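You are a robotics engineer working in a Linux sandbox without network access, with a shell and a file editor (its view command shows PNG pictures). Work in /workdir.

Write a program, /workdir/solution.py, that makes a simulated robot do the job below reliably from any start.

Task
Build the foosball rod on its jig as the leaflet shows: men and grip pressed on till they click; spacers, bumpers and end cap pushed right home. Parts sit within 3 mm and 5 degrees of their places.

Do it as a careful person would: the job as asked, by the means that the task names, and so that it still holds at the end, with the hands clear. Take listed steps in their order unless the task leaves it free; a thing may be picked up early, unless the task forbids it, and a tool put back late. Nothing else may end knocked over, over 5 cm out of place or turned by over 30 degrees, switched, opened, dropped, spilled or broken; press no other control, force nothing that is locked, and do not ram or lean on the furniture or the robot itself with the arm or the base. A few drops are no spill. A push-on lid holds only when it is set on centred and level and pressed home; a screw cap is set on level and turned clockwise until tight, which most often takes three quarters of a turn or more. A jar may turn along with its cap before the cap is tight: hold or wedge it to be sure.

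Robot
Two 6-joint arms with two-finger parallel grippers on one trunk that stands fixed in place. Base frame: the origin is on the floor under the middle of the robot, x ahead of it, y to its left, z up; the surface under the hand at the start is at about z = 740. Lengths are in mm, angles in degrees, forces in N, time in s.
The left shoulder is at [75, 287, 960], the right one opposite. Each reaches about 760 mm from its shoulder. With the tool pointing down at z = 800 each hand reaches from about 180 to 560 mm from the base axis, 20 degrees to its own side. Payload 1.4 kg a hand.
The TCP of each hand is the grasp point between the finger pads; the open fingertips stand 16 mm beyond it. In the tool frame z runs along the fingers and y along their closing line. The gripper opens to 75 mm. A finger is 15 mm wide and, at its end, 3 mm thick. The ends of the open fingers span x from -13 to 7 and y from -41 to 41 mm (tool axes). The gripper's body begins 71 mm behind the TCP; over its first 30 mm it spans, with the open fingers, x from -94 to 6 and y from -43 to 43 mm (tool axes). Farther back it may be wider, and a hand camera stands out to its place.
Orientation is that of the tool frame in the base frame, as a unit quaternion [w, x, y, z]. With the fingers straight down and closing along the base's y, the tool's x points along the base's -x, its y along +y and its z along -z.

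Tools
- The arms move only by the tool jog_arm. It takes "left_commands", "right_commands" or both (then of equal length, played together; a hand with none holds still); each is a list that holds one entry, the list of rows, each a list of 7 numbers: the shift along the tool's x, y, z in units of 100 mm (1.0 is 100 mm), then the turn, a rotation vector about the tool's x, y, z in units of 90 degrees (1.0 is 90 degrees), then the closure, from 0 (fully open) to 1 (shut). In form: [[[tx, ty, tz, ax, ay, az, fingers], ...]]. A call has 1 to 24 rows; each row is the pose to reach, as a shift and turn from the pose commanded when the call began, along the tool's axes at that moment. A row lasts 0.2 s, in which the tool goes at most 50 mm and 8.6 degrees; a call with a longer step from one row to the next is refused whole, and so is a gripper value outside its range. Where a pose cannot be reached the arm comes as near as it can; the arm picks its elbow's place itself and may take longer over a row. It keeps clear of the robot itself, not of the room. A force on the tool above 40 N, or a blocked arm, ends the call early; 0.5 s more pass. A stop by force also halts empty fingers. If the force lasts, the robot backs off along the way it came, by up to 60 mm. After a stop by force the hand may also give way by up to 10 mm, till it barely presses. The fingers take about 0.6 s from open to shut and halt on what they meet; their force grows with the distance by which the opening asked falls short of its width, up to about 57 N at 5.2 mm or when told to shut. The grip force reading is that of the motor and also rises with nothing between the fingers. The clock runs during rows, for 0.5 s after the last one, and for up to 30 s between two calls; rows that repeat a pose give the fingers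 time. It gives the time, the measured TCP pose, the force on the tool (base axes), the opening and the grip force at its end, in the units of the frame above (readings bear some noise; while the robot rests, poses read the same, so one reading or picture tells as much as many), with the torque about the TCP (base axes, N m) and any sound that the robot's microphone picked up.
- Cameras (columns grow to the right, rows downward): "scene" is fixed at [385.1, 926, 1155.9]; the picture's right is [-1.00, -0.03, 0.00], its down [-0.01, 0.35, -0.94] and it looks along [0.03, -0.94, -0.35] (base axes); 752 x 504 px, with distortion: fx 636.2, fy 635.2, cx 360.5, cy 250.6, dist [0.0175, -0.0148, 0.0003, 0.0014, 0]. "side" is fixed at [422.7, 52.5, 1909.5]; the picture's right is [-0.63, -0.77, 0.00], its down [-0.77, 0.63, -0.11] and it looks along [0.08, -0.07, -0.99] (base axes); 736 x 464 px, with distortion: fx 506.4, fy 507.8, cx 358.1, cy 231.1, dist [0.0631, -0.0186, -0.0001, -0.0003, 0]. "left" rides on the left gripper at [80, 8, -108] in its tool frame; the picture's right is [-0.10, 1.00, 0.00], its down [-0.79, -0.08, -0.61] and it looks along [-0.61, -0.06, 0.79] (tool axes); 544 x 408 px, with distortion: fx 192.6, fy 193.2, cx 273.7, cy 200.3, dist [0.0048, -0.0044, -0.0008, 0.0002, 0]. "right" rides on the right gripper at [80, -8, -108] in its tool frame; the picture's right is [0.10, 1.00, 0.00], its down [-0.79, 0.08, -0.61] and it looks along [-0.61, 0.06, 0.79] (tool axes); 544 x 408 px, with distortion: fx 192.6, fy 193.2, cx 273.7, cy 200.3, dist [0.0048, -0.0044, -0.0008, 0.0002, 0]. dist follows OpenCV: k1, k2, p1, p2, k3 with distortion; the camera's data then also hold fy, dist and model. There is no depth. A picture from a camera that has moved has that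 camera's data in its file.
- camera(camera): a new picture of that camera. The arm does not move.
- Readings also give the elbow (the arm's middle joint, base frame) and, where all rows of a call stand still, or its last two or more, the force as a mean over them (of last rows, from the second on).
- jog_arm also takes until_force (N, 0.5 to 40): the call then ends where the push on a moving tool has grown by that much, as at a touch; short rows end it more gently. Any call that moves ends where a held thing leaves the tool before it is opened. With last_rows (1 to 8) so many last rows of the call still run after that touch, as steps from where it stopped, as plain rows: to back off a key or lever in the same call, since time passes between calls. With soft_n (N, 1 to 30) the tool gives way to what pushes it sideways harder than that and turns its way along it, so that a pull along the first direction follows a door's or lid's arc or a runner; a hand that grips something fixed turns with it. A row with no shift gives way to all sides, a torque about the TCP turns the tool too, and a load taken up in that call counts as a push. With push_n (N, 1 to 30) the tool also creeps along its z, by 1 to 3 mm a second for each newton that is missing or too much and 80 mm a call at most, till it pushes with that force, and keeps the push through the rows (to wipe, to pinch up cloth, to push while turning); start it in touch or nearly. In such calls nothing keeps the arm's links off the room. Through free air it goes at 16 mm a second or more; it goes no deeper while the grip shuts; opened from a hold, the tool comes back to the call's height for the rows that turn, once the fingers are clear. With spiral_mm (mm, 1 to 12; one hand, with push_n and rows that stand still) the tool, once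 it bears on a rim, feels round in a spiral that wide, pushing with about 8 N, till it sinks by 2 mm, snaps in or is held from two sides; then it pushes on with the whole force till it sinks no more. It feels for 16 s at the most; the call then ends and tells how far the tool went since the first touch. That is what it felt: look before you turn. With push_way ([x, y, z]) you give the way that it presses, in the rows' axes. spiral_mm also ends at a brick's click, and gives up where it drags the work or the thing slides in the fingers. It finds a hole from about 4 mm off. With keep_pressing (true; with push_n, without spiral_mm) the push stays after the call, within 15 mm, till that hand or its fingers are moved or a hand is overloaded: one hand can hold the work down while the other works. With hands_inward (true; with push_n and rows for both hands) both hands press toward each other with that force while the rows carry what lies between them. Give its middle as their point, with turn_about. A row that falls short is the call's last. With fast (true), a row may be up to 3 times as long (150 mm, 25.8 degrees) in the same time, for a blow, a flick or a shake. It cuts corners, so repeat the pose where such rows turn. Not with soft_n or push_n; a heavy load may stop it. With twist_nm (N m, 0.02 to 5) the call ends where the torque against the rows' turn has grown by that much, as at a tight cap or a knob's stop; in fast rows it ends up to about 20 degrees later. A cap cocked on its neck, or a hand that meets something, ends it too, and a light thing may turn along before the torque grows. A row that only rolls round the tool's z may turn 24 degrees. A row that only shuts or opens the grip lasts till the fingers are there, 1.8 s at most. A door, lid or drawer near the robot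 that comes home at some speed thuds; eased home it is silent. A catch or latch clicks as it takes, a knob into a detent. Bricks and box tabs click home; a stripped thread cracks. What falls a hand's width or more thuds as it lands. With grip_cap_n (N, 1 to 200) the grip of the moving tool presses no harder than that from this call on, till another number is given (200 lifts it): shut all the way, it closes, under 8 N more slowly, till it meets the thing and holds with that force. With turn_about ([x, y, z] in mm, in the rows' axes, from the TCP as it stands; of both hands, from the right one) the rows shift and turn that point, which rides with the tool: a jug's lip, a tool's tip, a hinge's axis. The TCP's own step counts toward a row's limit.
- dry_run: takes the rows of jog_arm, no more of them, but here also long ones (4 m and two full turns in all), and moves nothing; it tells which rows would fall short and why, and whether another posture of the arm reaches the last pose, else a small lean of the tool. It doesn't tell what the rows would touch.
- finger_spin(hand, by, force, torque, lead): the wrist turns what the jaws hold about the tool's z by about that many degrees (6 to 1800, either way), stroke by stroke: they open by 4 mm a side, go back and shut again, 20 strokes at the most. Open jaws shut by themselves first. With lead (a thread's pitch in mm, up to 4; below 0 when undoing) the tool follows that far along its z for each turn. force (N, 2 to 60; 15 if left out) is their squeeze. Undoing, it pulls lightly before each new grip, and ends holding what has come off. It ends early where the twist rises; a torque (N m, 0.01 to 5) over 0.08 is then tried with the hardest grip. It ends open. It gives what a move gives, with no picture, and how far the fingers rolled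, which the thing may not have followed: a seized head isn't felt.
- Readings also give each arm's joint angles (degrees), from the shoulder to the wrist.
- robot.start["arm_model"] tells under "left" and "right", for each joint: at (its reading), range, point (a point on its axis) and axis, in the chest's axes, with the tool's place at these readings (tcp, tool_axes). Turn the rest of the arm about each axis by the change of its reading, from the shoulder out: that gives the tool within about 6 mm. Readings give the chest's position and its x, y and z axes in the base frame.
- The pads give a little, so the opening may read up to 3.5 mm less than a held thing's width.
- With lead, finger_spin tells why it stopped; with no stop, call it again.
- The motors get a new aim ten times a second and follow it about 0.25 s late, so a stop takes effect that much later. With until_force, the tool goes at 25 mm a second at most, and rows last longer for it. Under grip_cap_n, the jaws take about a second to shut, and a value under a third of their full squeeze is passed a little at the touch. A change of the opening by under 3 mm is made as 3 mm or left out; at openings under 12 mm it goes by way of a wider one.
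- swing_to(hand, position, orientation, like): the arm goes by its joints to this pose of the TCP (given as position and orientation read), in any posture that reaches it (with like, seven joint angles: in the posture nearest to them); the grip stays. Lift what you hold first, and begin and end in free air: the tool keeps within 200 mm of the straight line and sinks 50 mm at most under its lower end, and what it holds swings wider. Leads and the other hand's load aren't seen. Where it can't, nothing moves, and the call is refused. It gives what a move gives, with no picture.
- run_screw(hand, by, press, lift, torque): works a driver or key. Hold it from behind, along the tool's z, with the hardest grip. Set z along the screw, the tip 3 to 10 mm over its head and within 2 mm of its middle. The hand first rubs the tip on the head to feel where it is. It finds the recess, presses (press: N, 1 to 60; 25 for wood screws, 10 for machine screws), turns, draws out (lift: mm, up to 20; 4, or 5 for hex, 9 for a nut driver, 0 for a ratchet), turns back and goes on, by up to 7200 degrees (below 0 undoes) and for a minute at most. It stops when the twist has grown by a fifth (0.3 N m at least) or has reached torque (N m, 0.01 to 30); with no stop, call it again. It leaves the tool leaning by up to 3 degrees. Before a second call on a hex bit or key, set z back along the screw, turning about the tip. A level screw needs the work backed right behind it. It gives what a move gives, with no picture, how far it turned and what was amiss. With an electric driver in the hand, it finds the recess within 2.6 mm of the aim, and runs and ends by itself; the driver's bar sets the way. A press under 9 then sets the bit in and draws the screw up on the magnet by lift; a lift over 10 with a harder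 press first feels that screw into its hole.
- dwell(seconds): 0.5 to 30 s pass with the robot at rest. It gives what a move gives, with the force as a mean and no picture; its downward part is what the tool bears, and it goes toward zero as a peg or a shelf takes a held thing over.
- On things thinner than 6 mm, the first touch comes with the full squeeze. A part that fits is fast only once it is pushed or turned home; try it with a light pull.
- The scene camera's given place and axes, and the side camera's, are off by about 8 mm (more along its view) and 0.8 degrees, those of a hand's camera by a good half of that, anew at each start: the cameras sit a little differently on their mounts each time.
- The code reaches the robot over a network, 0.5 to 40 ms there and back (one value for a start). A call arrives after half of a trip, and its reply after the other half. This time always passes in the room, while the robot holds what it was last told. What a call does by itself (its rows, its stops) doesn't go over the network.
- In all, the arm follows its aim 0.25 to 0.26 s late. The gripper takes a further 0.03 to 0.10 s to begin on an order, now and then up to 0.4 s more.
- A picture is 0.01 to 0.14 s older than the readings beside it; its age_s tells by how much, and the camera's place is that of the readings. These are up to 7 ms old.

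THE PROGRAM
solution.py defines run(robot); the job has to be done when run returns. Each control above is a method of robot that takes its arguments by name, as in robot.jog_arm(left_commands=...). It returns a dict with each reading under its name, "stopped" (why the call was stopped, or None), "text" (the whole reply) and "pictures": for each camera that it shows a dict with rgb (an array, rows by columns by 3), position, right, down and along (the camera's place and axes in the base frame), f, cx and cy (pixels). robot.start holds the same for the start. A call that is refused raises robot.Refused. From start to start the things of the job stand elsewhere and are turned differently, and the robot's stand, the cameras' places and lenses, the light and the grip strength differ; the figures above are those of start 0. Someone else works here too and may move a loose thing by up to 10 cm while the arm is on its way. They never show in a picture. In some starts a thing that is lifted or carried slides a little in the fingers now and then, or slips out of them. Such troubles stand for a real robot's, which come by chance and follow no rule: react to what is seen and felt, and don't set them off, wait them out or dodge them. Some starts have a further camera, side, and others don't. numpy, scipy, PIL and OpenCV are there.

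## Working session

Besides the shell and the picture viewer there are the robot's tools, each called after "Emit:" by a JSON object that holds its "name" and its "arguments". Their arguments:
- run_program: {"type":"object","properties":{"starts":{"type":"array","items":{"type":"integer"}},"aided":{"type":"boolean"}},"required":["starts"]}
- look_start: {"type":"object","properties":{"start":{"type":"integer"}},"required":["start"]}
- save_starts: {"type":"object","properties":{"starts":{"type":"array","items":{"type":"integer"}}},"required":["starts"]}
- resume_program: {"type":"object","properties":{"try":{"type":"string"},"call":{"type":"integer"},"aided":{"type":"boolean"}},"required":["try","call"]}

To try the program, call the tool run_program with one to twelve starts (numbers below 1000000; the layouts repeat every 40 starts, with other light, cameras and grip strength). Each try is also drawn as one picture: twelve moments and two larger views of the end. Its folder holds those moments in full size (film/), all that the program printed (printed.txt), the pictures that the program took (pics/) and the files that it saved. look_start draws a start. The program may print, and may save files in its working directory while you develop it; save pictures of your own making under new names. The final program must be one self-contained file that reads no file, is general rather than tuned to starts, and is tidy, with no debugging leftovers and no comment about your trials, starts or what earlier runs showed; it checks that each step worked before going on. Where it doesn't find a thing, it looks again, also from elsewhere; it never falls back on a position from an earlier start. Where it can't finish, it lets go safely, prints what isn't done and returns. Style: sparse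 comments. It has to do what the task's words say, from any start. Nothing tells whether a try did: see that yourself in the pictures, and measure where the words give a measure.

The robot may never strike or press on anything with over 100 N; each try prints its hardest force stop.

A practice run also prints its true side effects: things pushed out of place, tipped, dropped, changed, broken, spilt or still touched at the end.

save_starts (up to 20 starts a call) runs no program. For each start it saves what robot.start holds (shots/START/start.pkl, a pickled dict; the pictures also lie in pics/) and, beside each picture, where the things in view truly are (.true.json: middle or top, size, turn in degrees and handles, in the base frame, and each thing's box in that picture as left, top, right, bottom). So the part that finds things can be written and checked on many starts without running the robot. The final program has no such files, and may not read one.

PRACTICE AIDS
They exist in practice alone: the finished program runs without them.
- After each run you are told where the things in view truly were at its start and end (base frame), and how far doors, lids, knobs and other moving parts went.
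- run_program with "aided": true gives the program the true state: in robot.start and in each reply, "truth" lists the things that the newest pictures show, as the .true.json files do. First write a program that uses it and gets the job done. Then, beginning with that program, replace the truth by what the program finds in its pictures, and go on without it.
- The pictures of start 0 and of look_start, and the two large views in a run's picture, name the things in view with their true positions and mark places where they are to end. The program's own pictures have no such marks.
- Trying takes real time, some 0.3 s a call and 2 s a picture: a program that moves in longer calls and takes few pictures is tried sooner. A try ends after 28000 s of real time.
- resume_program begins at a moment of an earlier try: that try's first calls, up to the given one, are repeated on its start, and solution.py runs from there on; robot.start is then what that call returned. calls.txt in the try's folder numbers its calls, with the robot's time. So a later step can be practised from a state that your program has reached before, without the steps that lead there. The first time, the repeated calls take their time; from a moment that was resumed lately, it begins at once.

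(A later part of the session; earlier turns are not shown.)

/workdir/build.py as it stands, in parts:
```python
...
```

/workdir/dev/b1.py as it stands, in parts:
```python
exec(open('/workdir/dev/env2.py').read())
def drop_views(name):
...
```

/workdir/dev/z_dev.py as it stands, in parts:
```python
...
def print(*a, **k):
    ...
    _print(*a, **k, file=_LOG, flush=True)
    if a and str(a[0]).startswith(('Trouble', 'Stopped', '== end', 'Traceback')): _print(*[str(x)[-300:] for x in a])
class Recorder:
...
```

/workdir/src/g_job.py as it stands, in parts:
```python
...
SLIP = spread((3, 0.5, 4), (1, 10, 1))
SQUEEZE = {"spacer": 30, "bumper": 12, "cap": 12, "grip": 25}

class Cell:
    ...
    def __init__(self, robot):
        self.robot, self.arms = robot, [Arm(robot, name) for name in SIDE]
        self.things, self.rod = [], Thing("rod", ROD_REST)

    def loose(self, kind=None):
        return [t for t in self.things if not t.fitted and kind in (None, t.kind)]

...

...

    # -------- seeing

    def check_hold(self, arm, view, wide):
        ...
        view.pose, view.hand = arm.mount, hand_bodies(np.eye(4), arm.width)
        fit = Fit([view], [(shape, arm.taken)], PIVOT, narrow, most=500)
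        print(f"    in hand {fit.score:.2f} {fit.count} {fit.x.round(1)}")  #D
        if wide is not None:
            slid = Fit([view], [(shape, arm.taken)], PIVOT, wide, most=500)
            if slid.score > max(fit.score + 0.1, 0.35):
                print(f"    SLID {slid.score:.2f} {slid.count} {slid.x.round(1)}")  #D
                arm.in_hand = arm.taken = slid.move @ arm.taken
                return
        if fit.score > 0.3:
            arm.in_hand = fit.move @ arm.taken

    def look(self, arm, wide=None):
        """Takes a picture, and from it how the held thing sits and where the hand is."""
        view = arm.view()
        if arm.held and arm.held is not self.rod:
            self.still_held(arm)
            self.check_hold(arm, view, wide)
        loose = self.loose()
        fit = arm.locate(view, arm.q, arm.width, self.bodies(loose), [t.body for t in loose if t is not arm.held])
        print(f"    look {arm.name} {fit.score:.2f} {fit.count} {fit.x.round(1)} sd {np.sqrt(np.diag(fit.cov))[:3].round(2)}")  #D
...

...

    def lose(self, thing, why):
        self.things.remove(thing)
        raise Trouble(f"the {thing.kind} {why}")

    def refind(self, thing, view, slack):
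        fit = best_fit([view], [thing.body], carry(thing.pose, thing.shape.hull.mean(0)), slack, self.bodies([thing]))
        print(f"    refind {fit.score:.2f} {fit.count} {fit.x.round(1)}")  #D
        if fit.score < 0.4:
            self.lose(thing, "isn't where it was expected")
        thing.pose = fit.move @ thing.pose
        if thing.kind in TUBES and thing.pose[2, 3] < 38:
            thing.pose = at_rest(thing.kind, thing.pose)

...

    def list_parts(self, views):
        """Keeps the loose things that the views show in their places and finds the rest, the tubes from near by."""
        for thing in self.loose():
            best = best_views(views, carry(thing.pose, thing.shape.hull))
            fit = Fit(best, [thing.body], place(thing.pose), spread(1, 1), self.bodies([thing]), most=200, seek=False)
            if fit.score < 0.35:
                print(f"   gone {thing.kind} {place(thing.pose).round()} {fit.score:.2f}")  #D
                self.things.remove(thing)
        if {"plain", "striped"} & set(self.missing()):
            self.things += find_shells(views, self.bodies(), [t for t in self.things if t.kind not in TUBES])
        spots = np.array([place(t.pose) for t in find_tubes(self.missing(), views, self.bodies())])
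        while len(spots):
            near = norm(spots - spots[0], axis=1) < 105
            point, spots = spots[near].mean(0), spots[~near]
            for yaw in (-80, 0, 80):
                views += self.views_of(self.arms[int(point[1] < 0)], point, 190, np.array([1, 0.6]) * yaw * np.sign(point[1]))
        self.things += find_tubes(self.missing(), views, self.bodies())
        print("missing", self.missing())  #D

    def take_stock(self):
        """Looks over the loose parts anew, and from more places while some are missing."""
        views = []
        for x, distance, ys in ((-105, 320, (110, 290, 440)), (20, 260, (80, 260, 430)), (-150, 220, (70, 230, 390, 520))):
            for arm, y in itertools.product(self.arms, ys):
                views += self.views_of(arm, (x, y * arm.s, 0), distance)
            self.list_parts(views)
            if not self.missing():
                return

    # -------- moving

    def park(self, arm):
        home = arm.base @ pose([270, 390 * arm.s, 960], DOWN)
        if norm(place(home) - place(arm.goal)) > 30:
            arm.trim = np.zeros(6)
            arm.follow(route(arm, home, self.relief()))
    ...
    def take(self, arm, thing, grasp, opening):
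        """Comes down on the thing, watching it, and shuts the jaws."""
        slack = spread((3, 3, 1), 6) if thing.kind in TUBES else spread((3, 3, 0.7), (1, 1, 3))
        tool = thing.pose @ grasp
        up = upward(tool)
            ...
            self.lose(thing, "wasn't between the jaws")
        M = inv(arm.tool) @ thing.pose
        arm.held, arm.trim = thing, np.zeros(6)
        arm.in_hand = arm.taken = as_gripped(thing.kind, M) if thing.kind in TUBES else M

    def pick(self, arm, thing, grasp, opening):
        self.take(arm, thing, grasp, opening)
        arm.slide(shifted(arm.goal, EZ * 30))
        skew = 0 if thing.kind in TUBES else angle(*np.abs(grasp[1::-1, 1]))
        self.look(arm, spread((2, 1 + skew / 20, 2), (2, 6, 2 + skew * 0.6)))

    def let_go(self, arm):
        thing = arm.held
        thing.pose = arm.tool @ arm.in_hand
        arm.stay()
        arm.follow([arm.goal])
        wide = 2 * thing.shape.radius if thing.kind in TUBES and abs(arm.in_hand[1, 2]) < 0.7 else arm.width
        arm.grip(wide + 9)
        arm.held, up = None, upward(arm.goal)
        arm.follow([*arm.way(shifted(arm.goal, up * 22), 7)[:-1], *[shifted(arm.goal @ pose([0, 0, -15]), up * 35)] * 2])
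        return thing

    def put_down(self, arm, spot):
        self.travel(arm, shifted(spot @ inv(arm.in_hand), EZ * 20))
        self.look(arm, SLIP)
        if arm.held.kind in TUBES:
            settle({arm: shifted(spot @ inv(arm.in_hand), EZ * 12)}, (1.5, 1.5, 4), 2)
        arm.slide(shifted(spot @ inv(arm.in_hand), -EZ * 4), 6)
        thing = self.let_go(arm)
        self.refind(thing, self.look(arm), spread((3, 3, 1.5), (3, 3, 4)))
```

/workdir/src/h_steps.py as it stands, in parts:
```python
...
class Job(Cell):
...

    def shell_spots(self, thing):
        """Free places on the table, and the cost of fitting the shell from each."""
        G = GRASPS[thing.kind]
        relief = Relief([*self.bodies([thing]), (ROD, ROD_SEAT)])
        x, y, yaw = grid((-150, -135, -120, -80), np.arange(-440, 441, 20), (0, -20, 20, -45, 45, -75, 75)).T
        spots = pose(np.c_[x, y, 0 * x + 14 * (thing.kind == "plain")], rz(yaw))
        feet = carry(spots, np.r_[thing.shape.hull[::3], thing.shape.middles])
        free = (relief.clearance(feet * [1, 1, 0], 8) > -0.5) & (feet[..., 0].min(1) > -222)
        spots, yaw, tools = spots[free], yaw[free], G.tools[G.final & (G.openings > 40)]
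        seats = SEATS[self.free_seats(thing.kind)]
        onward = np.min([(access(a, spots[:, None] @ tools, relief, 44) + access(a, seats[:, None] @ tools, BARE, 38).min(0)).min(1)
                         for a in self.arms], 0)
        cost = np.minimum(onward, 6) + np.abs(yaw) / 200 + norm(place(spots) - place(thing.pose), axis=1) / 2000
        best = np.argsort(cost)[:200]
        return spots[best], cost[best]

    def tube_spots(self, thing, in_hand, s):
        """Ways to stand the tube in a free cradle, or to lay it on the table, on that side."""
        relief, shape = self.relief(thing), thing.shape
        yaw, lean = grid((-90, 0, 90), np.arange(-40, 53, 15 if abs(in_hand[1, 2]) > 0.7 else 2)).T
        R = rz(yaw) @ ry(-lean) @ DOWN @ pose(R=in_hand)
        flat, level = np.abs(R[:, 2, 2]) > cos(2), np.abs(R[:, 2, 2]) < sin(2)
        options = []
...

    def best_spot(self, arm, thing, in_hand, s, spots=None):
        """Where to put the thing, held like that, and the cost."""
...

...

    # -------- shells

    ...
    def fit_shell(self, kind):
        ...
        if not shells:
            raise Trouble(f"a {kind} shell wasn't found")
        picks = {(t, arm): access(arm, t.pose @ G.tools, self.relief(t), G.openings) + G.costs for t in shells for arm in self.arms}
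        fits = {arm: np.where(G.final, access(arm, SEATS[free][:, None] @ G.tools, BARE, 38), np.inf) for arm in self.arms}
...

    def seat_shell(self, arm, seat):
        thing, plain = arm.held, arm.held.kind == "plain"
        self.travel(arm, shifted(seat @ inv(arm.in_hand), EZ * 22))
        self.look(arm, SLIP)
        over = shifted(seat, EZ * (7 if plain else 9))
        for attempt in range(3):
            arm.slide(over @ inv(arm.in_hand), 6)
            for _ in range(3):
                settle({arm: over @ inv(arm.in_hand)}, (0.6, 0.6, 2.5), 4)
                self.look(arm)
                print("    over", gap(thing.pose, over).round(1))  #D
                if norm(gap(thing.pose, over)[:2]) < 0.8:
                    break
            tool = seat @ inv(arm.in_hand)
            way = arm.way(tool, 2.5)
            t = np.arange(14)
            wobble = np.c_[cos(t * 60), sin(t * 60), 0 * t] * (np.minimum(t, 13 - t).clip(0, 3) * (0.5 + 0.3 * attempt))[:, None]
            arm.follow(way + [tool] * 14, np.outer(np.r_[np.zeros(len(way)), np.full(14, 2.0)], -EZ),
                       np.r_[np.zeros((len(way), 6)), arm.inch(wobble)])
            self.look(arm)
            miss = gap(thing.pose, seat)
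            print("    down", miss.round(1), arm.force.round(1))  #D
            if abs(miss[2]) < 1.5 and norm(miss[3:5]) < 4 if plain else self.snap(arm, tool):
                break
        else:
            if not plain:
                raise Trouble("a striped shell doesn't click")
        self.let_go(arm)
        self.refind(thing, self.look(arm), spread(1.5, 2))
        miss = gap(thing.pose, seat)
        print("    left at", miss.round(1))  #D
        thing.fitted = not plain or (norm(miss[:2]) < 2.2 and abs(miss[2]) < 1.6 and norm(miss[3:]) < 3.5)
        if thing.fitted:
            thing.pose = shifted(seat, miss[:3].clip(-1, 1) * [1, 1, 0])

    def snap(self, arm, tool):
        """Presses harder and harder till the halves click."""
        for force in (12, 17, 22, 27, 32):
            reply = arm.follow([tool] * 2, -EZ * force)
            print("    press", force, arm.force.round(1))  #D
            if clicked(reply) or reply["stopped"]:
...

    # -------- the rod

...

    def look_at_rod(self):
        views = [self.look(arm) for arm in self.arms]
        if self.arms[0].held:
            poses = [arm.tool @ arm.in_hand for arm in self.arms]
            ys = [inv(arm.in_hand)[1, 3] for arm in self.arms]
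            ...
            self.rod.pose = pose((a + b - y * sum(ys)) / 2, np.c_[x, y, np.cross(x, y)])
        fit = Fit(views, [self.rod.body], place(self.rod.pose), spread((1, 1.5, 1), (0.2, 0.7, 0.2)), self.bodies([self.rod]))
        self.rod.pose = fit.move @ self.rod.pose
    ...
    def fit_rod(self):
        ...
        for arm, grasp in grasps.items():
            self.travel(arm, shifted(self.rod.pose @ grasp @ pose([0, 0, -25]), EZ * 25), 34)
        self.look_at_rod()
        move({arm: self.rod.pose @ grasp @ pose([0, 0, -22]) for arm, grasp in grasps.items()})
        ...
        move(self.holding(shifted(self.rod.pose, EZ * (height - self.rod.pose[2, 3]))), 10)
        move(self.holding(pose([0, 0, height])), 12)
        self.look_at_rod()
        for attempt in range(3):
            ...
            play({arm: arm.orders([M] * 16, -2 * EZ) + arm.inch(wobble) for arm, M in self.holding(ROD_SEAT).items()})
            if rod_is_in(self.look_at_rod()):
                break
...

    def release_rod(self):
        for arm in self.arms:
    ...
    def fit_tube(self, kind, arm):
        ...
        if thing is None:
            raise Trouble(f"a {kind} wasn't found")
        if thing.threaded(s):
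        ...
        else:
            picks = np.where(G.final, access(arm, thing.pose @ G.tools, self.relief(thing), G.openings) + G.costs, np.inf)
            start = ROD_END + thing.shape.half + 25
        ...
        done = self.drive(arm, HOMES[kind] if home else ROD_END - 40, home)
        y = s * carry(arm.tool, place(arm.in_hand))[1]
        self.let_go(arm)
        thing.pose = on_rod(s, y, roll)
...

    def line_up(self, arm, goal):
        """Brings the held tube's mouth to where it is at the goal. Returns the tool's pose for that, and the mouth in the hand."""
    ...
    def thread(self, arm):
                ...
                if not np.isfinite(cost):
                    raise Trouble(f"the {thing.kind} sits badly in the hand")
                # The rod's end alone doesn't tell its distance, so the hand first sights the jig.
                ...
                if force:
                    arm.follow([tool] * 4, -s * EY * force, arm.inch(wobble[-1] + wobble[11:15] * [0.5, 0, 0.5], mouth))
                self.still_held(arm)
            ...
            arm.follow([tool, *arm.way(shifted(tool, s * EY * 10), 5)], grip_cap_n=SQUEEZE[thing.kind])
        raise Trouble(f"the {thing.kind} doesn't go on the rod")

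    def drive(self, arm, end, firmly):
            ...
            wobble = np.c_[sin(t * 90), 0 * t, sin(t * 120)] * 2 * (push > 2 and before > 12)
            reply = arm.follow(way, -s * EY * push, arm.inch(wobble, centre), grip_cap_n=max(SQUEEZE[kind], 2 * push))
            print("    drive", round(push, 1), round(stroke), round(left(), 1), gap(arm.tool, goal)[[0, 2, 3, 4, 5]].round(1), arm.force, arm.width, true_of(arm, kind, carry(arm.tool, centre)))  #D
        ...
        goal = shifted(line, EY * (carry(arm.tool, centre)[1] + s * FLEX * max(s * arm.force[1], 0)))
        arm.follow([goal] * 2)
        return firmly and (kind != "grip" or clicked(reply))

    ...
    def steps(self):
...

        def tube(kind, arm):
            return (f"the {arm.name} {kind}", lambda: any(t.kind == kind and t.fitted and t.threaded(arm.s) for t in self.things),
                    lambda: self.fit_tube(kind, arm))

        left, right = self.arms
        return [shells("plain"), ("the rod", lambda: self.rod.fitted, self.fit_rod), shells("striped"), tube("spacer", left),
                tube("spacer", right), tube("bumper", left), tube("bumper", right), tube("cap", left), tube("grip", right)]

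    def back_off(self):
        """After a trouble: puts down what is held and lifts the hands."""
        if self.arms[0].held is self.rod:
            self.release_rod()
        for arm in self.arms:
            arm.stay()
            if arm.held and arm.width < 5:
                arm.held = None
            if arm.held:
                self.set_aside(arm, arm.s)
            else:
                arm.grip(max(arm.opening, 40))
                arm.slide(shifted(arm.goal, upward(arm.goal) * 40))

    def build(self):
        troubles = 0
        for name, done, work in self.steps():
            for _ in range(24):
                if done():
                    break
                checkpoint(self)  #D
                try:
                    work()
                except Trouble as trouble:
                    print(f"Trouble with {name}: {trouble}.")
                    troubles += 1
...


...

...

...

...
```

```bash
cd /workdir; python3 - <<'E'
def sub(f,a,b):
    s=open(f).read(); assert s.count(a)==1,(f,a,s.count(a)); open(f,'w').write(s.replace(a,b))
def cut(f,a,b,new):
    s=open(f).read(); i=s.index(a); j=s.index(b,i) if b else len(s); open(f,'w').write(s[:i]+new+s[j:])
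f='src/g_job.py'
sub(f,'''        self.things, self.rod = [], Thing("rod", ROD_REST)
''','''        self.things, self.rod = [], Thing("rod", ROD_REST)
        self.misses, self.setbacks, self.rng = [], 0, np.random.default_rng(0)
''')
sub(f,'''    # -------- seeing
''','''    def picks(self, arm, thing):
        """The cost of each grasp on the thing, shuffled a little after setbacks so that others get a turn."""
        G = GRASPS[thing.kind]
        whim = self.rng.random(len(G.costs)) * 0.25 * min(self.setbacks, 4)
        return access(arm, thing.pose @ G.tools, self.relief(thing), G.openings) + G.costs + whim

    # -------- seeing
''')
cut(f,'''        fit = Fit([view], [(shape, arm.taken)], PIVOT, narrow''','''    def look(self''','''        fit = Fit([view], [(shape, arm.taken)], PIVOT, narrow, most=500)
        print(f"    in hand {fit.score:.2f} {fit.count} {fit.x.round(1)}")  #D
        if wide is not None or fit.score < 0.3:
            slid = best_fit([view], [(shape, arm.in_hand)], PIVOT, SLIP if wide is None else wide)
            if slid.score > max(fit.score + 0.1, 0.35):
                print(f"    SLID {slid.score:.2f} {slid.count} {slid.x.round(1)}")  #D
                arm.taken, fit = arm.in_hand, slid
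                arm.in_hand = arm.taken = fit.move @ arm.taken
                thing.score = fit.score
                return
        thing.score = fit.score
        if fit.score > 0.3:
            arm.in_hand = fit.move @ arm.taken

''')
sub(f,'''                arm.taken, fit = arm.in_hand, slid
                arm.in_hand = arm.taken = fit.move @ arm.taken
                thing.score = fit.score
''','''                arm.in_hand = arm.taken = slid.move @ arm.in_hand
                thing.score = slid.score
''')
sub(f,'''        loose = self.loose()
        fit = arm.locate''','''        loose = self.loose() + [self.rod] * (self.rod.pose is not ROD_REST and not self.rod.fitted)
        fit = arm.locate''')
cut(f,'''    def lose(self''','''        thing.pose = fit.move @ thing.pose
        if thing.kind in TUBES and''','''    def lose(self, thing, why):
        self.things.remove(thing)
        self.misses.append(thing.middle)
        raise Trouble(f"the {NAMES[thing.kind]} {why}")

    def refind(self, thing, view, slack):
        fit = best_fit([view], [thing.body], thing.middle, slack, self.bodies([thing]))
        print(f"    refind {fit.score:.2f} {fit.count} {fit.x.round(1)}")  #D
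        # What was missed here before, and yet found here again, is only hard to see.
        if fit.score < 0.4 - 0.12 * sum(norm(thing.middle - miss) < 12 for miss in self.misses):
            self.lose(thing, "isn't where it was expected")
''')
sub(f,'''SQUEEZE = {''','''NAMES = {"plain": "plain shell", "striped": "striped shell", "spacer": "spacer", "bumper": "bumper", "cap": "end cap", "grip": "grip"}
SQUEEZE = {''')
cut(f,'''    def list_parts(self''','''    def take_stock''','''    def list_parts(self, views):
        """Keeps the things that the views show in their places and finds the rest, the doubtful ones from near by."""
        for thing in self.loose() if self.rod.fitted else self.things[:]:
            best = best_views(views, carry(thing.pose, thing.shape.hull))
            fit = Fit(best, [thing.body], thing.middle, spread(1, 1), self.bodies([thing]), most=200, seek=False)
            if fit.score < 0.35:
                print(f"   gone {thing.kind} {place(thing.pose).round()} {fit.score:.2f}")  #D
                self.things.remove(thing)
        for arm in self.arms if self.rod.fitted else []:
            kind = next((kind for kind in ("spacer", "bumper", ENDS[arm.name]) if not self.is_on(kind, arm)), None)
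            if kind in self.missing():
                near = [view for y in (300, 420) for view in self.views_of(arm, (0, y * arm.s, AXIS), 170)]
                self.things += filter(None, [find_threaded(kind, arm.s, near, self.bodies())])
        doubtful = [t for t in self.add_missing(views) if t.kind in TUBES or t.score < 0.53 or not t.flat]
        spots = np.array([t.middle for t in doubtful])
        while len(spots):
            near = norm(spots - spots[0], axis=1) < 105
            point, spots = spots[near].mean(0), spots[~near]
            for yaw in (-80, 0, 80):
                views += self.views_of(self.arms[int(point[1] < 0)], point, 190, np.array([1, 0.6]) * yaw * np.sign(point[1]))
        if doubtful:
            self.things = [t for t in self.things if t not in doubtful]
            self.add_missing(views)
        print("missing", self.missing())  #D

    def add_missing(self, views):
        count = len(self.things)
        for find in (find_shells, find_tubes):
            self.things += find(self.missing(), views, self.bodies())
        return self.things[count:]

    def is_on(self, kind, arm):
        return any(t.kind == kind and t.fitted and t.threaded(arm.s) for t in self.things)

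''')
sub(f,'''        slack = spread((3, 3, 1), 6) if thing.kind in TUBES else spread((3, 3, 0.7), (1, 1, 3))
''','''        slack = spread((3, 3, 1), 6) if thing.kind in TUBES else spread((3, 3, 0.7), (1, 1, 3)) if thing.flat else spread((3, 3, 2), 3)
''')
cut(f,'''        M = inv(arm.tool) @ thing.pose
        arm.held''',None,'''        arm.held, arm.trim = thing, np.zeros(6)
        arm.in_hand = arm.taken = as_gripped(thing.kind, inv(arm.tool) @ thing.pose)

    def pick(self, arm, thing, grasp, opening):
        self.take(arm, thing, grasp, opening)
        arm.slide(shifted(arm.goal, EZ * 30))
        if thing.kind in TUBES:
            self.look(arm, spread((2, 1, 2), (2, 6, 2)))
            return
        skew = angle(np.abs(grasp[1:3, 1]).max(), abs(grasp[0, 1]))
        self.look(arm, spread((2 + skew / 10, 1 + skew / 20, 2), (2, 6, 2 + skew * 0.4)))
        if thing.score < 0.3:
            arm.slide(shifted(arm.goal, -EZ * 30), 6)
            self.lose(self.let_go(arm), "can't be made out in the hand")

    def let_go(self, arm, force=None):
        """Opens the jaws, at rest or leaning on with a slight force, and draws the hand away."""
        thing = arm.held
        thing.pose = arm.tool @ arm.in_hand
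        if force is None:
            arm.stay()
        arm.follow([arm.goal] * 2, ORIGIN if force is None else force)
        wide = 2 * thing.shape.radius if thing.kind in TUBES and abs(arm.in_hand[1, 2]) < 0.7 else arm.width
        arm.grip(wide + 9)
        arm.held, up = None, upward(arm.goal)
        arm.follow([*arm.way(shifted(arm.goal, up * 22), 7)[:-1], *[shifted(arm.goal @ pose([0, 0, -15]), up * 35)] * 2])
        return thing

    def put_down(self, arm, spot):
        self.travel(arm, shifted(spot @ inv(arm.in_hand), EZ * 20))
        self.look(arm, SLIP)
        if arm.held.kind in TUBES:
            settle({arm: shifted(spot @ inv(arm.in_hand), EZ * 12)}, (1.5, 1.5, 4), 2)
        arm.slide(shifted(spot @ inv(arm.in_hand), -EZ * 4), 6)
        thing, slack = self.let_go(arm), spread((3, 3, 1.5), (3, 3, 4))
        if thing.kind not in TUBES:
            thing.pose, slack = laid_flat(thing.kind, thing.pose), spread((4, 4, 0.7), (1, 1, 5))
        aslant = thing.kind not in TUBES and spot[2, 2] < cos(10)
        for view in self.views_of(arm, thing.middle, 200) if aslant else [self.look(arm)]:
            self.refind(thing, view, slack * (1 + 3 * aslant))
''')
f='src/c_shapes.py'
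sub(f,'HOMES = ','ENDS = {"left": "cap", "right": "grip"}\nHOMES = ')

f='src/h_steps.py'
cut(f,'''    def shell_spots(self''','''    def tube_spots''','''    def shell_spots(self, thing):
        """Free places on the table, with the shell level or else aslant, and the cost of fitting it from each."""
        G, middle = GRASPS[thing.kind], MIDDLES[thing.kind]
        relief = Relief([*self.bodies([thing]), (ROD, ROD_SEAT)])
        x, y, yaw = grid((-150, -135, -120, -80), np.arange(-440, 441, 20), (0, -20, 20, -45, 45, -75, 75)).T
        spots = pose(np.c_[x, y, 0 * x + 7 - middle[2]], rz(yaw))
        feet = carry(spots, np.r_[thing.shape.hull[::3], thing.shape.middles])
        free = (relief.clearance(feet * [1, 1, 0], 8) > -0.5) & (feet[..., 0].min(1) > TABLE_EDGE + 18)
        spots, yaw, tools = spots[free], yaw[free], G.tools[G.final & (G.openings > 40)]
        seats = SEATS[self.free_seats(thing.kind) or [2]]
        onward = np.min([(access(a, spots[:, None] @ tools, relief, 44) + access(a, seats[:, None] @ tools, BARE, 38).min(0)).min(1)
                         for a in self.arms], 0)
        cost = np.minimum(onward, 6) + np.abs(yaw) / 200 + norm(place(spots) - place(thing.pose), axis=1) / 2000
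        best = np.argsort(cost)[:200]
        options = [(spots[best], cost[best])]
        for roll, pitch in ((0, 0), (45, 0), (-45, 0), *((0, s * a) for a in (12, 25, 40, 55, 70) for s in (1, -1))):
            M = spots[best[::2]] @ twist(np.r_[ORIGIN, roll, pitch, 0], [HEAD if pitch > 0 else FOOT, 0, middle[2]])
            lift = 4 - carry(M, thing.shape.hull)[..., 2].min(1)
            options.append((shifted(M, np.outer(lift, EZ)), cost[best[::2]] + 2 + abs(roll + pitch) / 30))
        return [np.concatenate(column) for column in zip(*options)]

''')
cut(f,'''    def best_spot(self''','''    # -------- shells''','''    def best_spot(self, arm, thing, in_hand, s, relief, spots=None):
        """Where to put the thing, held like that, and the cost."""
        spots, cost = self.tube_spots(thing, in_hand, s) if thing.kind in TUBES else spots or self.shell_spots(thing)
        if not len(spots):
            return None, np.inf
        cost = cost + access(arm, spots @ inv(in_hand), relief, 40)
        return spots[cost.argmin()], cost.min()

    def restage(self, thing, s=1):
        G, relief, options = GRASPS[thing.kind], self.relief(thing), []
        spots = None if thing.kind in TUBES else self.shell_spots(thing)
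        for arm in self.arms:
            picks = self.picks(arm, thing)
            for k in np.argsort(picks)[:min(80, np.isfinite(picks).sum())]:
                if all(picks[k] < cost - 0.5 for cost, _, _ in options):
                    in_hand = as_gripped(thing.kind, inv(G.tools[k]))
                    options.append((picks[k] + self.best_spot(arm, thing, in_hand, s, relief, spots)[1], arm, k))
        cost, arm, k = min(options, key=lambda o: o[0], default=(np.inf, None, None))
        if not np.isfinite(cost):
            self.lose(thing, "lies where it can't be taken")
        print(f"restage {thing.kind} at {place(thing.pose).round()} {arm.name} grasp {k} cost {cost:.1f}")  #D
        self.pick(arm, thing, G.tools[k], G.openings[k])
        self.set_aside(arm, s)

    def set_aside(self, arm, s):
        spot, cost = self.best_spot(arm, arm.held, arm.in_hand, s, self.relief(arm.held))
        if not np.isfinite(cost):
            raise Trouble(f"there is no place to put the {NAMES[arm.held.kind]}")
        print("    stage at", place(spot), rotvec(spot).round(), cost)  #D
        self.put_down(arm, spot)

''')
sub(f,'''        picks = {(t, arm): access(arm, t.pose @ G.tools, self.relief(t), G.openings) + G.costs for t in shells for arm in self.arms}''',
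      '''        picks = {(t, arm): self.picks(arm, t) for t in shells for arm in self.arms}''')
sub(f,'''raise Trouble(f"a {kind} shell wasn't found")''','''raise Trouble(f"a {NAMES[kind]} wasn't found")''')
sub(f,'''raise Trouble(f"a {kind} wasn't found")''','''raise Trouble(f"a {NAMES[kind]} wasn't found")''')
cut(f,'''    def seat_shell(self''','''    # -------- the rod''','''    def seat_shell(self, arm, seat):
        thing, plain = arm.held, arm.held.kind == "plain"
        self.travel(arm, shifted(seat @ inv(arm.in_hand), EZ * 22))
        self.look(arm, SLIP)
        out, across, bias = arm.outward, np.cross(EZ, arm.outward), 0.0
        for attempt in range(4):
            if not np.isfinite(access(arm, (seat @ inv(arm.in_hand))[None], BARE, 38)[0]):
                raise Trouble(f"the {NAMES[thing.kind]} sits badly in the hand")
            # A soft arm that bears down creeps outward, so the shell starts short of its place and is swept over it.
            start = shifted(seat, across * bias - out * (1.5 + 0.7 * attempt))
            self.hover(arm, shifted(start, EZ * (7 if plain else 9)))
            tool, t = start @ inv(arm.in_hand), np.arange(18)
            way = arm.way(tool, 2.5)
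            wobble = np.outer(sin(t * 72) * np.minimum(t, 17 - t).clip(0, 2) * (1 + 0.2 * attempt), across)
            sweep = shifted(tool, np.outer(np.minimum(t / 15, 1) * (4.5 + attempt), out))
            arm.follow([*way, *sweep], np.outer(np.r_[np.zeros(len(way)), np.full(18, 1.5)], -EZ),
                       np.r_[np.zeros((len(way), 6)), arm.inch(wobble)])
            self.look(arm)
            miss = gap(thing.pose, seat)
            print("    down", miss.round(1), arm.force.round(1))  #D
            if in_nest(miss, 0) if plain else miss[2] < 2.6 + 0.5 * attempt and self.snap(arm):
                break
            bias = np.clip(bias - 0.6 * miss[:3] @ across, -3, 3)
        else:
            raise Trouble(f"the {NAMES[thing.kind]} doesn't go home")
        self.let_go(arm)
        thing.fitted, thing.pose = not plain, seat
        view = self.look(arm)
        if plain:
            self.refind(thing, view, spread(1.5, 2))
            miss = gap(thing.pose, seat)
            print("    left at", miss.round(1))  #D
            if not in_nest(miss, 0.2 * self.setbacks):
                raise Trouble("a plain shell isn't down in its nest")
            thing.fitted, thing.pose = True, shifted(seat, miss[:3].clip(-0.8, 0.8) * [1, 1, 0])

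    def hover(self, arm, goal):
        """Brings the held shell to the goal, by sight."""
        arm.slide(goal @ inv(arm.in_hand), 6)
        for _ in range(3):
            settle({arm: goal @ inv(arm.in_hand)}, (0.7, 0.7, 2.5), 4)
            self.look(arm)
            print("    over", gap(arm.held.pose, goal).round(1))  #D
            if norm(gap(arm.held.pose, goal)[:2]) < 1:
                return

    def snap(self, arm):
        """Presses in harder and harder strokes, partly along the fingers to spare the wrist, till the halves click."""
        way = arm.goal[:3, 2] * [0.5, 0.5, 0] - EZ
        for peak in (19, 25, 31):
            stroke = np.r_[np.arange(2.5, peak, 2.5), [peak] * 4, np.arange(peak - 6, 1, -6), 1, 1]
            reply = arm.follow([arm.goal] * len(stroke), np.outer(stroke, way))
            print("    press", peak, arm.force.round(1))  #D
            self.still_held(arm)
            if clicked(reply) or reply["stopped"]:
                break
        return clicked(reply)

''')
sub(f,'''    def look_at_rod(self):
        views = [self.look(arm) for arm in self.arms]
        if self.arms[0].held:
''','''    def look_at_rod(self, slack=1.0):
        views = [self.look(arm) for arm in self.arms]
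        if self.arms[0].held:
            if min(arm.width for arm in self.arms) < 8:
                raise Trouble("the rod slipped out of a hand")
''')
sub(f,'''spread((1, 1.5, 1), (0.2, 0.7, 0.2)), self.bodies([self.rod]))''','''spread((0.6, 1.2, 0.6), (0.12, 0.7, 0.12)) * slack ** 2,
                  self.bodies([self.rod]))''')
sub(f,'''EZ * 25), 34)
        self.look_at_rod()''','''EZ * 25), 34)
        self.look_at_rod(2)''')
sub(f,'''        move(self.holding(pose([0, 0, height])), 12)
        self.look_at_rod()''','''        move(self.holding(pose([0, 0, height])), 12)
        self.look_at_rod(3)''')
cut(f,'''            if rod_is_in(self.look_at_rod()):''','''    def release_rod''','''            if rod_is_in(self.look_at_rod(), 0.5):
                break
        self.release_rod()
        views = [view for arm in self.arms for view in self.views_of(arm, (0, 150 * arm.s, AXIS), 170)]
        M = shifted(ROD_SEAT, EZ * 1.5)
        fit = best_fit(views, [(ROD, M)], place(M), spread((0.5, 2.5, 2), (0.3, 6, 0.1)), self.bodies([self.rod]), 900)
        self.rod.pose = fit.move @ M
        print(f"    rod left {fit.score:.2f} {fit.count} at {gap(self.rod.pose, ROD_SEAT).round(1)}")  #D
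        if fit.score < 0.25 or not rod_is_in(gap(self.rod.pose, ROD_SEAT), 0.4 * self.setbacks):
            raise Trouble("the rod's pins aren't in their holes")
        self.rod.fitted, self.rod.pose = True, shifted(ROD_SEAT, EY * self.rod.pose[1, 3].clip(-0.8, 0.8))

''')
sub(f,'''            picks = np.where(G.final, access(arm, thing.pose @ G.tools, self.relief(thing), G.openings) + G.costs, np.inf)''',
      '''            picks = np.where(G.final, self.picks(arm, thing), np.inf)''')
cut(f,'''        y = s * carry(arm.tool, place(arm.in_hand))[1]
        self.let_go''','''    def line_up''','''        y = max(s * carry(arm.tool, place(arm.in_hand))[1], HOMES[kind])
        self.let_go(arm, -s * EY * 0.6)
        thing.pose = on_rod(s, y, roll)
        self.refind(thing, self.look(arm), spread((0.5, 4, 0.5), 1))
        y = s * thing.pose[1, 3]
        print("    left at", place(thing.pose).round(1), done)  #D
        thing.fitted = done and abs(y - HOMES[kind] + 1) < 3.4 + 0.3 * self.setbacks
        thing.pose = on_rod(s, y, 0)
        self.setbacks += home and not thing.fitted

''')
sub(f,'''raise Trouble(f"the {thing.kind} sits badly in the hand")''','''raise Trouble(f"the {NAMES[thing.kind]} sits badly in the hand")''')
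sub(f,'''raise Trouble(f"the {thing.kind} doesn't go on the rod")''','''raise Trouble(f"the {NAMES[thing.kind]} doesn't go on the rod")''')
sub(f,'''                    arm.follow([tool] * 4, -s * EY * force, arm.inch''','''                    arm.follow([tool] * 4, -s * EY * min(force, arm.strength(tool, EY)), arm.inch''')
sub(f,'''            reply = arm.follow(way, -s * EY * push, arm.inch(wobble, centre), grip_cap_n=max(SQUEEZE[kind], 2 * push))''',
'''            squeeze = max(SQUEEZE[kind], 2 * push) if kind == "grip" else 200
            reply = arm.follow(way, -s * EY * push, arm.inch(wobble, centre), grip_cap_n=squeeze)''')
sub(f,'''        arm.follow([goal] * 2)
        return firmly''','''        arm.follow([goal] * 2, -s * EY * 2 * firmly)
        return firmly''')
cut(f,'''        def tube(kind, arm):''','''def clicked(reply)''','''        def tube(kind, arm):
            return f"the {arm.name} {NAMES[kind]}", lambda: self.is_on(kind, arm), lambda: self.fit_tube(kind, arm)

        return [shells("plain"), ("the rod", lambda: self.rod.fitted, self.fit_rod), shells("striped"),
                *(tube(kind, arm) for kind in ("spacer", "bumper") for arm in self.arms), *(tube(ENDS[a.name], a) for a in self.arms)]

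    def undone(self):
        return [(name, work) for name, done, work in self.steps() if not done()]

    def back_off(self):
        """After a trouble: puts down what is held and lifts the hands."""
        if self.arms[0].held is self.rod:
            self.release_rod()
        for arm in self.arms:
            arm.stay()
            if arm.held and arm.width < 5:
                self.things.remove(arm.held)
                arm.held = None
            if arm.held:
                arm.held.pose = arm.tool @ arm.in_hand
                if arm.held.kind in TUBES and arm.held.threaded(arm.s):
                    self.let_go(arm)
                else:
                    self.set_aside(arm, arm.s)
            else:
                arm.grip(max(arm.opening, 40))
                arm.slide(shifted(arm.goal, upward(arm.goal) * 40))

    def build(self):
        upset, best = bool(self.missing()), 0
        for _ in range(80):
            if not self.undone():
                return
            checkpoint(self)  #D
            try:
                if upset:
                    self.back_off()
                    self.take_stock()
                    upset = False
                self.undone()[0][1]()
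            except (Trouble, self.robot.Refused) as trouble:
                print(f"Trouble with {self.undone()[0][0]}: {trouble}.")
                upset, self.setbacks = True, self.setbacks + 1
            count = sum(t.fitted for t in [self.rod, *self.things])
            if count > best:
                best, self.setbacks = count, 0
            if self.setbacks > 6:
                return


''')
cut(f,'''def rod_is_in(miss)''','''def goes_home''','''def in_nest(miss, slack):
    return norm(miss[:2]) < 4 and -2.5 < miss[2] < 1.6 + slack and norm(miss[3:5]) < 3.5 + slack and abs(miss[5]) < 4


def rod_is_in(miss, slack):
    return abs(miss[1]) < 2.5 and miss[2] + 4.2 * abs(miss[3]) < 2 + slack and abs(miss[4]) < 8 + 2 * slack


''')
cut(f,'''def run(robot)''',None,'''def run(robot):
    job = Job(robot)
    try:
        job.survey()
        job.build()
        if job.undone():
            job.back_off()
    except (Trouble, robot.Refused) as trouble:
        print(f"Stopped: {trouble}.")
    checkpoint(job)  #D
    if job.undone():
        print("Not done:", ", ".join(name for name, _ in job.undone()))
    for arm in job.arms:
        job.park(arm)
''')
E
sed -i "s/startswith(('Trouble', 'Stopped',/startswith(('Trouble', 'Stopped', 'Not done',/" dev/z_dev.py
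python3 build.py
cat > dev/c1.py <<'E'
# offline planner test with true poses
exec(open('/workdir/dev/env2.py').read())
V='-v' in sys.argv; _p=print
def print(*a,**k):
    if V: _p(*a,**k)
class R0:
    class Refused(Exception): pass
    def __init__(s,n): s.start=shot(n)
class Sim(Job):
    log=None
    def pick(self,arm,thing,grasp,opening):
        self.log.append(f"{thing.kind[:2]}{arm.name[0]}"); arm.held=thing; arm.in_hand=arm.taken=as_gripped(thing.kind,inv(grasp)); arm.goal=thing.pose@grasp
        self.worst=min(self.worst,arm.solve(arm.goal)[1])
    def take(self,arm,thing,grasp,opening): self.pick(arm,thing,grasp,opening)
    def put_down(self,arm,spot):
        t=arm.held; t.pose=spot if t.kind in TUBES else laid_flat(t.kind,spot); arm.held=None; self.log[-1]+='~' if t.kind in TUBES or spot[2,2]>0.99 else '^'
    def seat_shell(self,arm,seat):
        self.worst=min(self.worst,arm.solve(seat@inv(arm.in_hand))[1])
        arm.held.pose,arm.held.fitted,arm.held=seat,True,None
    def fit_rod(self):
        try: Job.fit_rod(self)
        except StopIteration: self.rod.fitted,self.rod.pose=True,ROD_SEAT
    def travel(self,*a): raise StopIteration
    def thread(self,arm):
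        roll,cost=self.threading(arm,arm.held.kind,arm.in_hand,ROD_END+arm.held.shape.half+25); self.log[-1]+=f'{cost:.0f}'; return roll
    def drive(self,arm,end,firmly):
        t=arm.held; t.pose=on_rod(arm.s,end,0); t.fitted=firmly; arm.held=None; raise StopIteration
def sim(n,seed=0):
    job=Sim(R0(n)); J=jig_truth(n); job.log=[]; job.worst=999; rng=np.random.default_rng(seed*100+n)
    for a in job.arms:
        a.base=inv(pose(J)); 
        if seed: a.errors[6:18]=rng.standard_normal(12)*ARM_ERRORS[6:18]*0.8
        a.stay()
    for u in truth(n):
        c=np.array(u['centre'])-J; w=u['name']
        if 'shell' in w:
            k=w.split()[0]; job.things.append(Thing(k,pose(c,rz(u['yaw']+90))@pose(-MIDDLES[k])))
        for k in ('spacer','bumper','cap'):
            if k in w:
                s=np.sign(c[1]); inc=norm(c-np.array(CRADLES[k])*[1,s,1])<4
                a=-s*EY if inc else np.array([sin(u['tilt'])*cos(rng.uniform(0,360)*0+u['yaw']),sin(u['tilt'])*sin(u['yaw']),cos(u['tilt'])])
                job.things.append(Thing(k,along(c,a)))
    job.things.append(Thing('grip',along(np.array(CRADLES['grip'])*[1,-1,1],EY)))
    return job
def play_out(job,until=None):
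    for _ in range(45):
        if not job.undone() or job.undone()[0][0]==until: return 'ok'
        try: job.undone()[0][1]()
        except StopIteration: pass
        except Trouble as t: return f'FAIL {job.undone()[0][0]}: {t}'
    return 'LOOP '+job.undone()[0][0]
if sys.argv[0].endswith('c1.py'):
    args=[a for a in sys.argv[1:] if a[0]!='-']
    for n in map(int,args[1:]):
        t0=time.time(); job=sim(n,int(args[0])); r=play_out(job)
        _p(n,int(jig_truth(n)[0]),r,f'{time.time()-t0:.0f}s spare {job.worst:.0f} n={len(job.log)} stage={sum("~" in l for l in job.log)}+{sum("^" in l for l in job.log)}',' '.join(l for l in job.log if V or l[:2] not in ('pl','st')),flush=True)
E
(OMP_NUM_THREADS=1 python3 dev/c1.py 0 $(seq 0 19) > /tmp/c1a.txt 2>&1 &  OMP_NUM_THREADS=1 python3 dev/c1.py 0 $(seq 20 39) > /tmp/c1b.txt 2>&1; wait); cat /tmp/c1a.txt /tmp/c1b.txt
```

```text
2055 lines
0 595 FAIL the right spacer: the spacer lies where it can't be taken 4s spare 70 n=14 stage=3+0 spl~ spl1
1 545 ok 5s spare 27 n=20 stage=4+0 spl1 spr1 bul1 bur1 cal1 grr2
2 595 FAIL the right bumper: the bumper lies where it can't be taken 4s spare 60 n=17 stage=3+0 spl1 spl spr1 bul1
3 645 FAIL the right bumper: the bumper lies where it can't be taken 5s spare 27 n=18 stage=5+0 spl1 spr1 bul1
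4 495 FAIL the left spacer: the spacer lies where it can't be taken 3s spare 69 n=11 stage=1+0 
5 595 ok 3s spare 59 n=18 stage=2+0 spl1 spr1 bul1 bur1 cal1 grr3
6 645 ok 5s spare 14 n=23 stage=7+0 spl~ spl1 spr1 bul~ bul1 bur1 cal1 grr4
7 645 ok 4s spare 17 n=21 stage=5+0 spl1 spr~ spr1 bul1 bur1 cal1 grr4
8 545 ok 4s spare 26 n=21 stage=5+0 spl~ spl1 spr1 bul~ bul1 bur1 cal1 grr2
9 645 ok 4s spare 29 n=20 stage=4+0 spl~ spl1 spr1 bul1 bur2 cal1 grr4
10 645 ok 4s spare 13 n=20 stage=4+0 spl1 spr1 bul~ bul1 bur1 cal2 grr3
11 545 ok 5s spare 54 n=22 stage=6+0 spl~ spl1 spr~ spr1 bul1 bur1 cal1 grr2
12 545 ok 4s spare 50 n=19 stage=3+0 spl1 spr~ spr1 bul1 bur1 cal1 grr3
13 595 ok 4s spare 42 n=19 stage=3+0 spl1 spr1 bul1 bur1 cal1 grr3
14 545 ok 3s spare 53 n=18 stage=2+0 spl1 spr~ spr1 bul1 bur1 cal1 grr2
15 595 ok 6s spare 75 n=22 stage=5+0 spl1 spr1 bul1 bul bur1 cal1 grr3
16 595 ok 4s spare 45 n=20 stage=4+0 spl~ spl1 spr~ spr1 bul~ bul1 bur1 cal1 grr3
17 645 ok 5s spare 18 n=21 stage=5+0 spl1 spr1 bul1 bur2 cal1 grr4
18 645 FAIL the plain shells: the plain shell lies where it can't be taken 2s spare 25 n=6 stage=2+0 
19 645 ok 4s spare 37 n=21 stage=5+0 spl1 spr1 bul1 bur~ bur1 cal1 grr4
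20 595 ok 5s spare 31 n=22 stage=6+0 spl1 spr~ spr1 bul~ bul1 bur1 cal1 grr3
21 595 ok 3s spare 20 n=17 stage=1+0 spl1 spr1 bul1 bur1 cal1 grr3
22 595 ok 4s spare 48 n=21 stage=4+0 spl~ spl1 spr1 bul1 bul bur1 cal1 grr3
23 495 ok 4s spare 49 n=18 stage=2+0 spl1 spr1 bul1 bur1 cal1 grr2
24 545 ok 5s spare 90 n=20 stage=4+0 spl1 spr1 bul1 bur1 cal1 grr2
25 495 ok 4s spare 82 n=20 stage=3+0 spl1 spr1 spr bul1 bur1 cal1 grr2
26 495 ok 4s spare 75 n=19 stage=3+0 spl1 spr~ spr1 bul1 bur1 cal1 grr2
27 545 ok 5s spare 54 n=21 stage=4+0 spl1 spr1 bul1 bur1 bur cal1 grr2
28 495 FAIL the right bumper: the bumper lies where it can't be taken 5s spare 33 n=17 stage=3+0 spl1 spr1 bul1 bul
29 645 ok 4s spare 26 n=20 stage=3+1 spl2 spr1 bul2 bur1 cal2 grr3
30 545 ok 4s spare 36 n=20 stage=4+0 spl1 spr~ spr1 bul~ bul1 bur1 cal1 grr2
31 545 ok 5s spare 70 n=20 stage=4+0 spl1 spr1 bul1 bur1 cal1 grr3
32 645 ok 5s spare 17 n=22 stage=6+0 spl1 spr~ spr1 bul1 bur2 cal1 grr4
33 695 FAIL the rod: the striped shell lies where it can't be taken 2s spare 23 n=7 stage=2+0 
34 545 FAIL the right bumper: the bumper lies where it can't be taken 4s spare 18 n=15 stage=2+0 spl1 spr1 bul1
35 595 ok 4s spare 18 n=19 stage=3+0 spl1 spr~ spr1 bul1 bur1 cal1 grr3
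36 595 FAIL the right spacer: the spacer lies where it can't be taken 4s spare 23 n=16 stage=4+0 spl1 spl
37 595 ok 4s spare 41 n=20 stage=4+0 spl1 spr~ spr1 bul~ bul1 bur1 cal1 grr3
38 595 ok 5s spare 38 n=22 stage=5+0 spl1 spl spr1 bul1 bur~ bur1 cal1 grr3
39 545 ok 4s spare 17 n=19 stage=2+0 spl1 spr1 bul2 bul bur1 cal1 grr2
```

```bash
cd /workdir; cat > /tmp/t.py <<'E'
import sys; sys.argv=['x']
exec(open('/workdir/dev/c1.py').read())
for n in (0,2,3,4,28,34,36,15,22,25,27,38,39):
    J=jig_truth(n)
    _p(n,[(u['name'].split()[-1][:3],(np.array(u['centre'])-J).astype(int).tolist(),u['yaw'],u['tilt']) for u in truth(n) if 'shell' not in u['name'] and 'spare' not in u['name'] and (u['tilt']!=90 or u['centre'][2]<767)])
E
python3 /tmp/t.py
```

```text
0 [('rin', [-181, 381, 18], 172.0, 90), ('rin', [-150, -382, 17], 166.0, 90)]
2 [('rin', [-152, 395, 9], 78.0, 180), ('bum', [-123, 435, 18], 35.0, 90), ('bum', [-157, -398, 18], 11.0, 90)]
3 [('bum', [-150, -428, 18], 180.0, 90)]
4 [('rin', [-157, 360, 17], 18.0, 90), ('bum', [-175, 378, 20], -78.0, 37), ('bum', [-188, -415, 30], 158.0, 100)]
28 [('bum', [-160, 402, 18], -36.0, 90), ('bum', [-149, -429, 18], -157.0, 160)]
34 [('bum', [-151, -402, 18], -166.0, 90)]
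36 [('rin', [-179, 376, 17], -128.0, 47), ('rin', [-149, -384, 18], -177.0, 90)]
15 [('rin', [-152, 359, 18], 176.0, 90), ('bum', [-145, 424, 18], -23.0, 90)]
22 [('rin', [-167, 385, 18], 177.0, 90), ('bum', [-154, 421, 18], -20.0, 90), ('bum', [-184, -433, 30], 134.0, 102)]
25 [('rin', [-156, -413, 9], 143.0, 180)]
27 [('bum', [-77, 438, 14], 4.0, 90), ('cap', [-144, 382, 16], 177.0, 90), ('bum', [-184, -388, 17], -75.0, 13)]
38 [('rin', [-163, 383, 18], 179.0, 90), ('bum', [-180, -394, 18], -180.0, 90)]
39 [('bum', [-185, 388, 17], -89.0, 13)]
```

```bash
cd /workdir; python3 - <<'E'
s=open('dev/c1.py').read()
s=s.replace("np.array([sin(u['tilt'])*cos(rng.uniform(0,360)*0+u['yaw']),sin(u['tilt'])*sin(u['yaw']),cos(u['tilt'])])","np.array([0,sin(u['tilt']),cos(u['tilt'])]) if 0<u['tilt']%180<60 else np.array([-sin(u['tilt'])*sin(u['yaw']),sin(u['tilt'])*cos(u['yaw']),cos(u['tilt'])]) if u['tilt'] in (90,180,0) else np.array([0,1.,0])")
open('dev/c1.py','w').write(s)
E
(OMP_NUM_THREADS=1 python3 dev/c1.py 0 $(seq 0 19) > /tmp/c1a.txt 2>&1 &  OMP_NUM_THREADS=1 python3 dev/c1.py 1 $(seq 0 39) > /tmp/c1c.txt 2>&1 & OMP_NUM_THREADS=1 python3 dev/c1.py 0 $(seq 20 39) > /tmp/c1b.txt 2>&1; wait); grep -hv " ok " /tmp/c1a.txt /tmp/c1b.txt; echo; grep -v " ok " /tmp/c1c.txt; awk '{print $6}' /tmp/c1c.txt | tr '\n' ' '
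```

```text
12 545 FAIL the right spacer: the spacer lies where it can't be taken 6s spare 50 n=13 stage=2+0 spl1
18 645 FAIL the plain shells: the plain shell lies where it can't be taken 3s spare 25 n=6 stage=2+0 
33 695 FAIL the rod: the striped shell lies where it can't be taken 3s spare 23 n=7 stage=2+0 

12 545 FAIL the right spacer: the spacer lies where it can't be taken 6s spare 50 n=13 stage=2+0 spl1
18 645 FAIL the plain shells: the plain shell lies where it can't be taken 3s spare 25 n=6 stage=2+0 
33 695 FAIL the rod: the striped shell lies where it can't be taken 2s spare 23 n=7 stage=2+0 
70 27 70 27 69 59 14 17 52 29 13 54 spacer: 34 53 75 75 18 shells: 37 31 20 38 49 90 82 69 66 33 26 36 70 17 the 18 18 23 41 38 17 
```

```bash
cd /workdir; cat > /tmp/t.py <<'E'
import sys; sys.argv=['x']
exec(open('/workdir/dev/env2.py').read())
ims=[]
for n in (33,4,29,18,23,10):
    S=shot(n); v=View(S['pictures']['scene']); J=jig_truth(n)
    im=np.ascontiguousarray(v.rgb[...,::-1]).copy()
    pts=v.project(np.r_[grid([TABLE_EDGE],np.linspace(-595,595,40),[0])]+J)
    for u,w in pts: cv2.circle(im,(int(u),int(w)),1,(0,255,0),-1)
    ims.append(im[60:460,60:660])
cv2.imwrite('/workdir/v/a.png',np.vstack([np.hstack(ims[:3]),np.hstack(ims[3:])]))
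E
python3 /tmp/t.py
```

```text
(no output)
```

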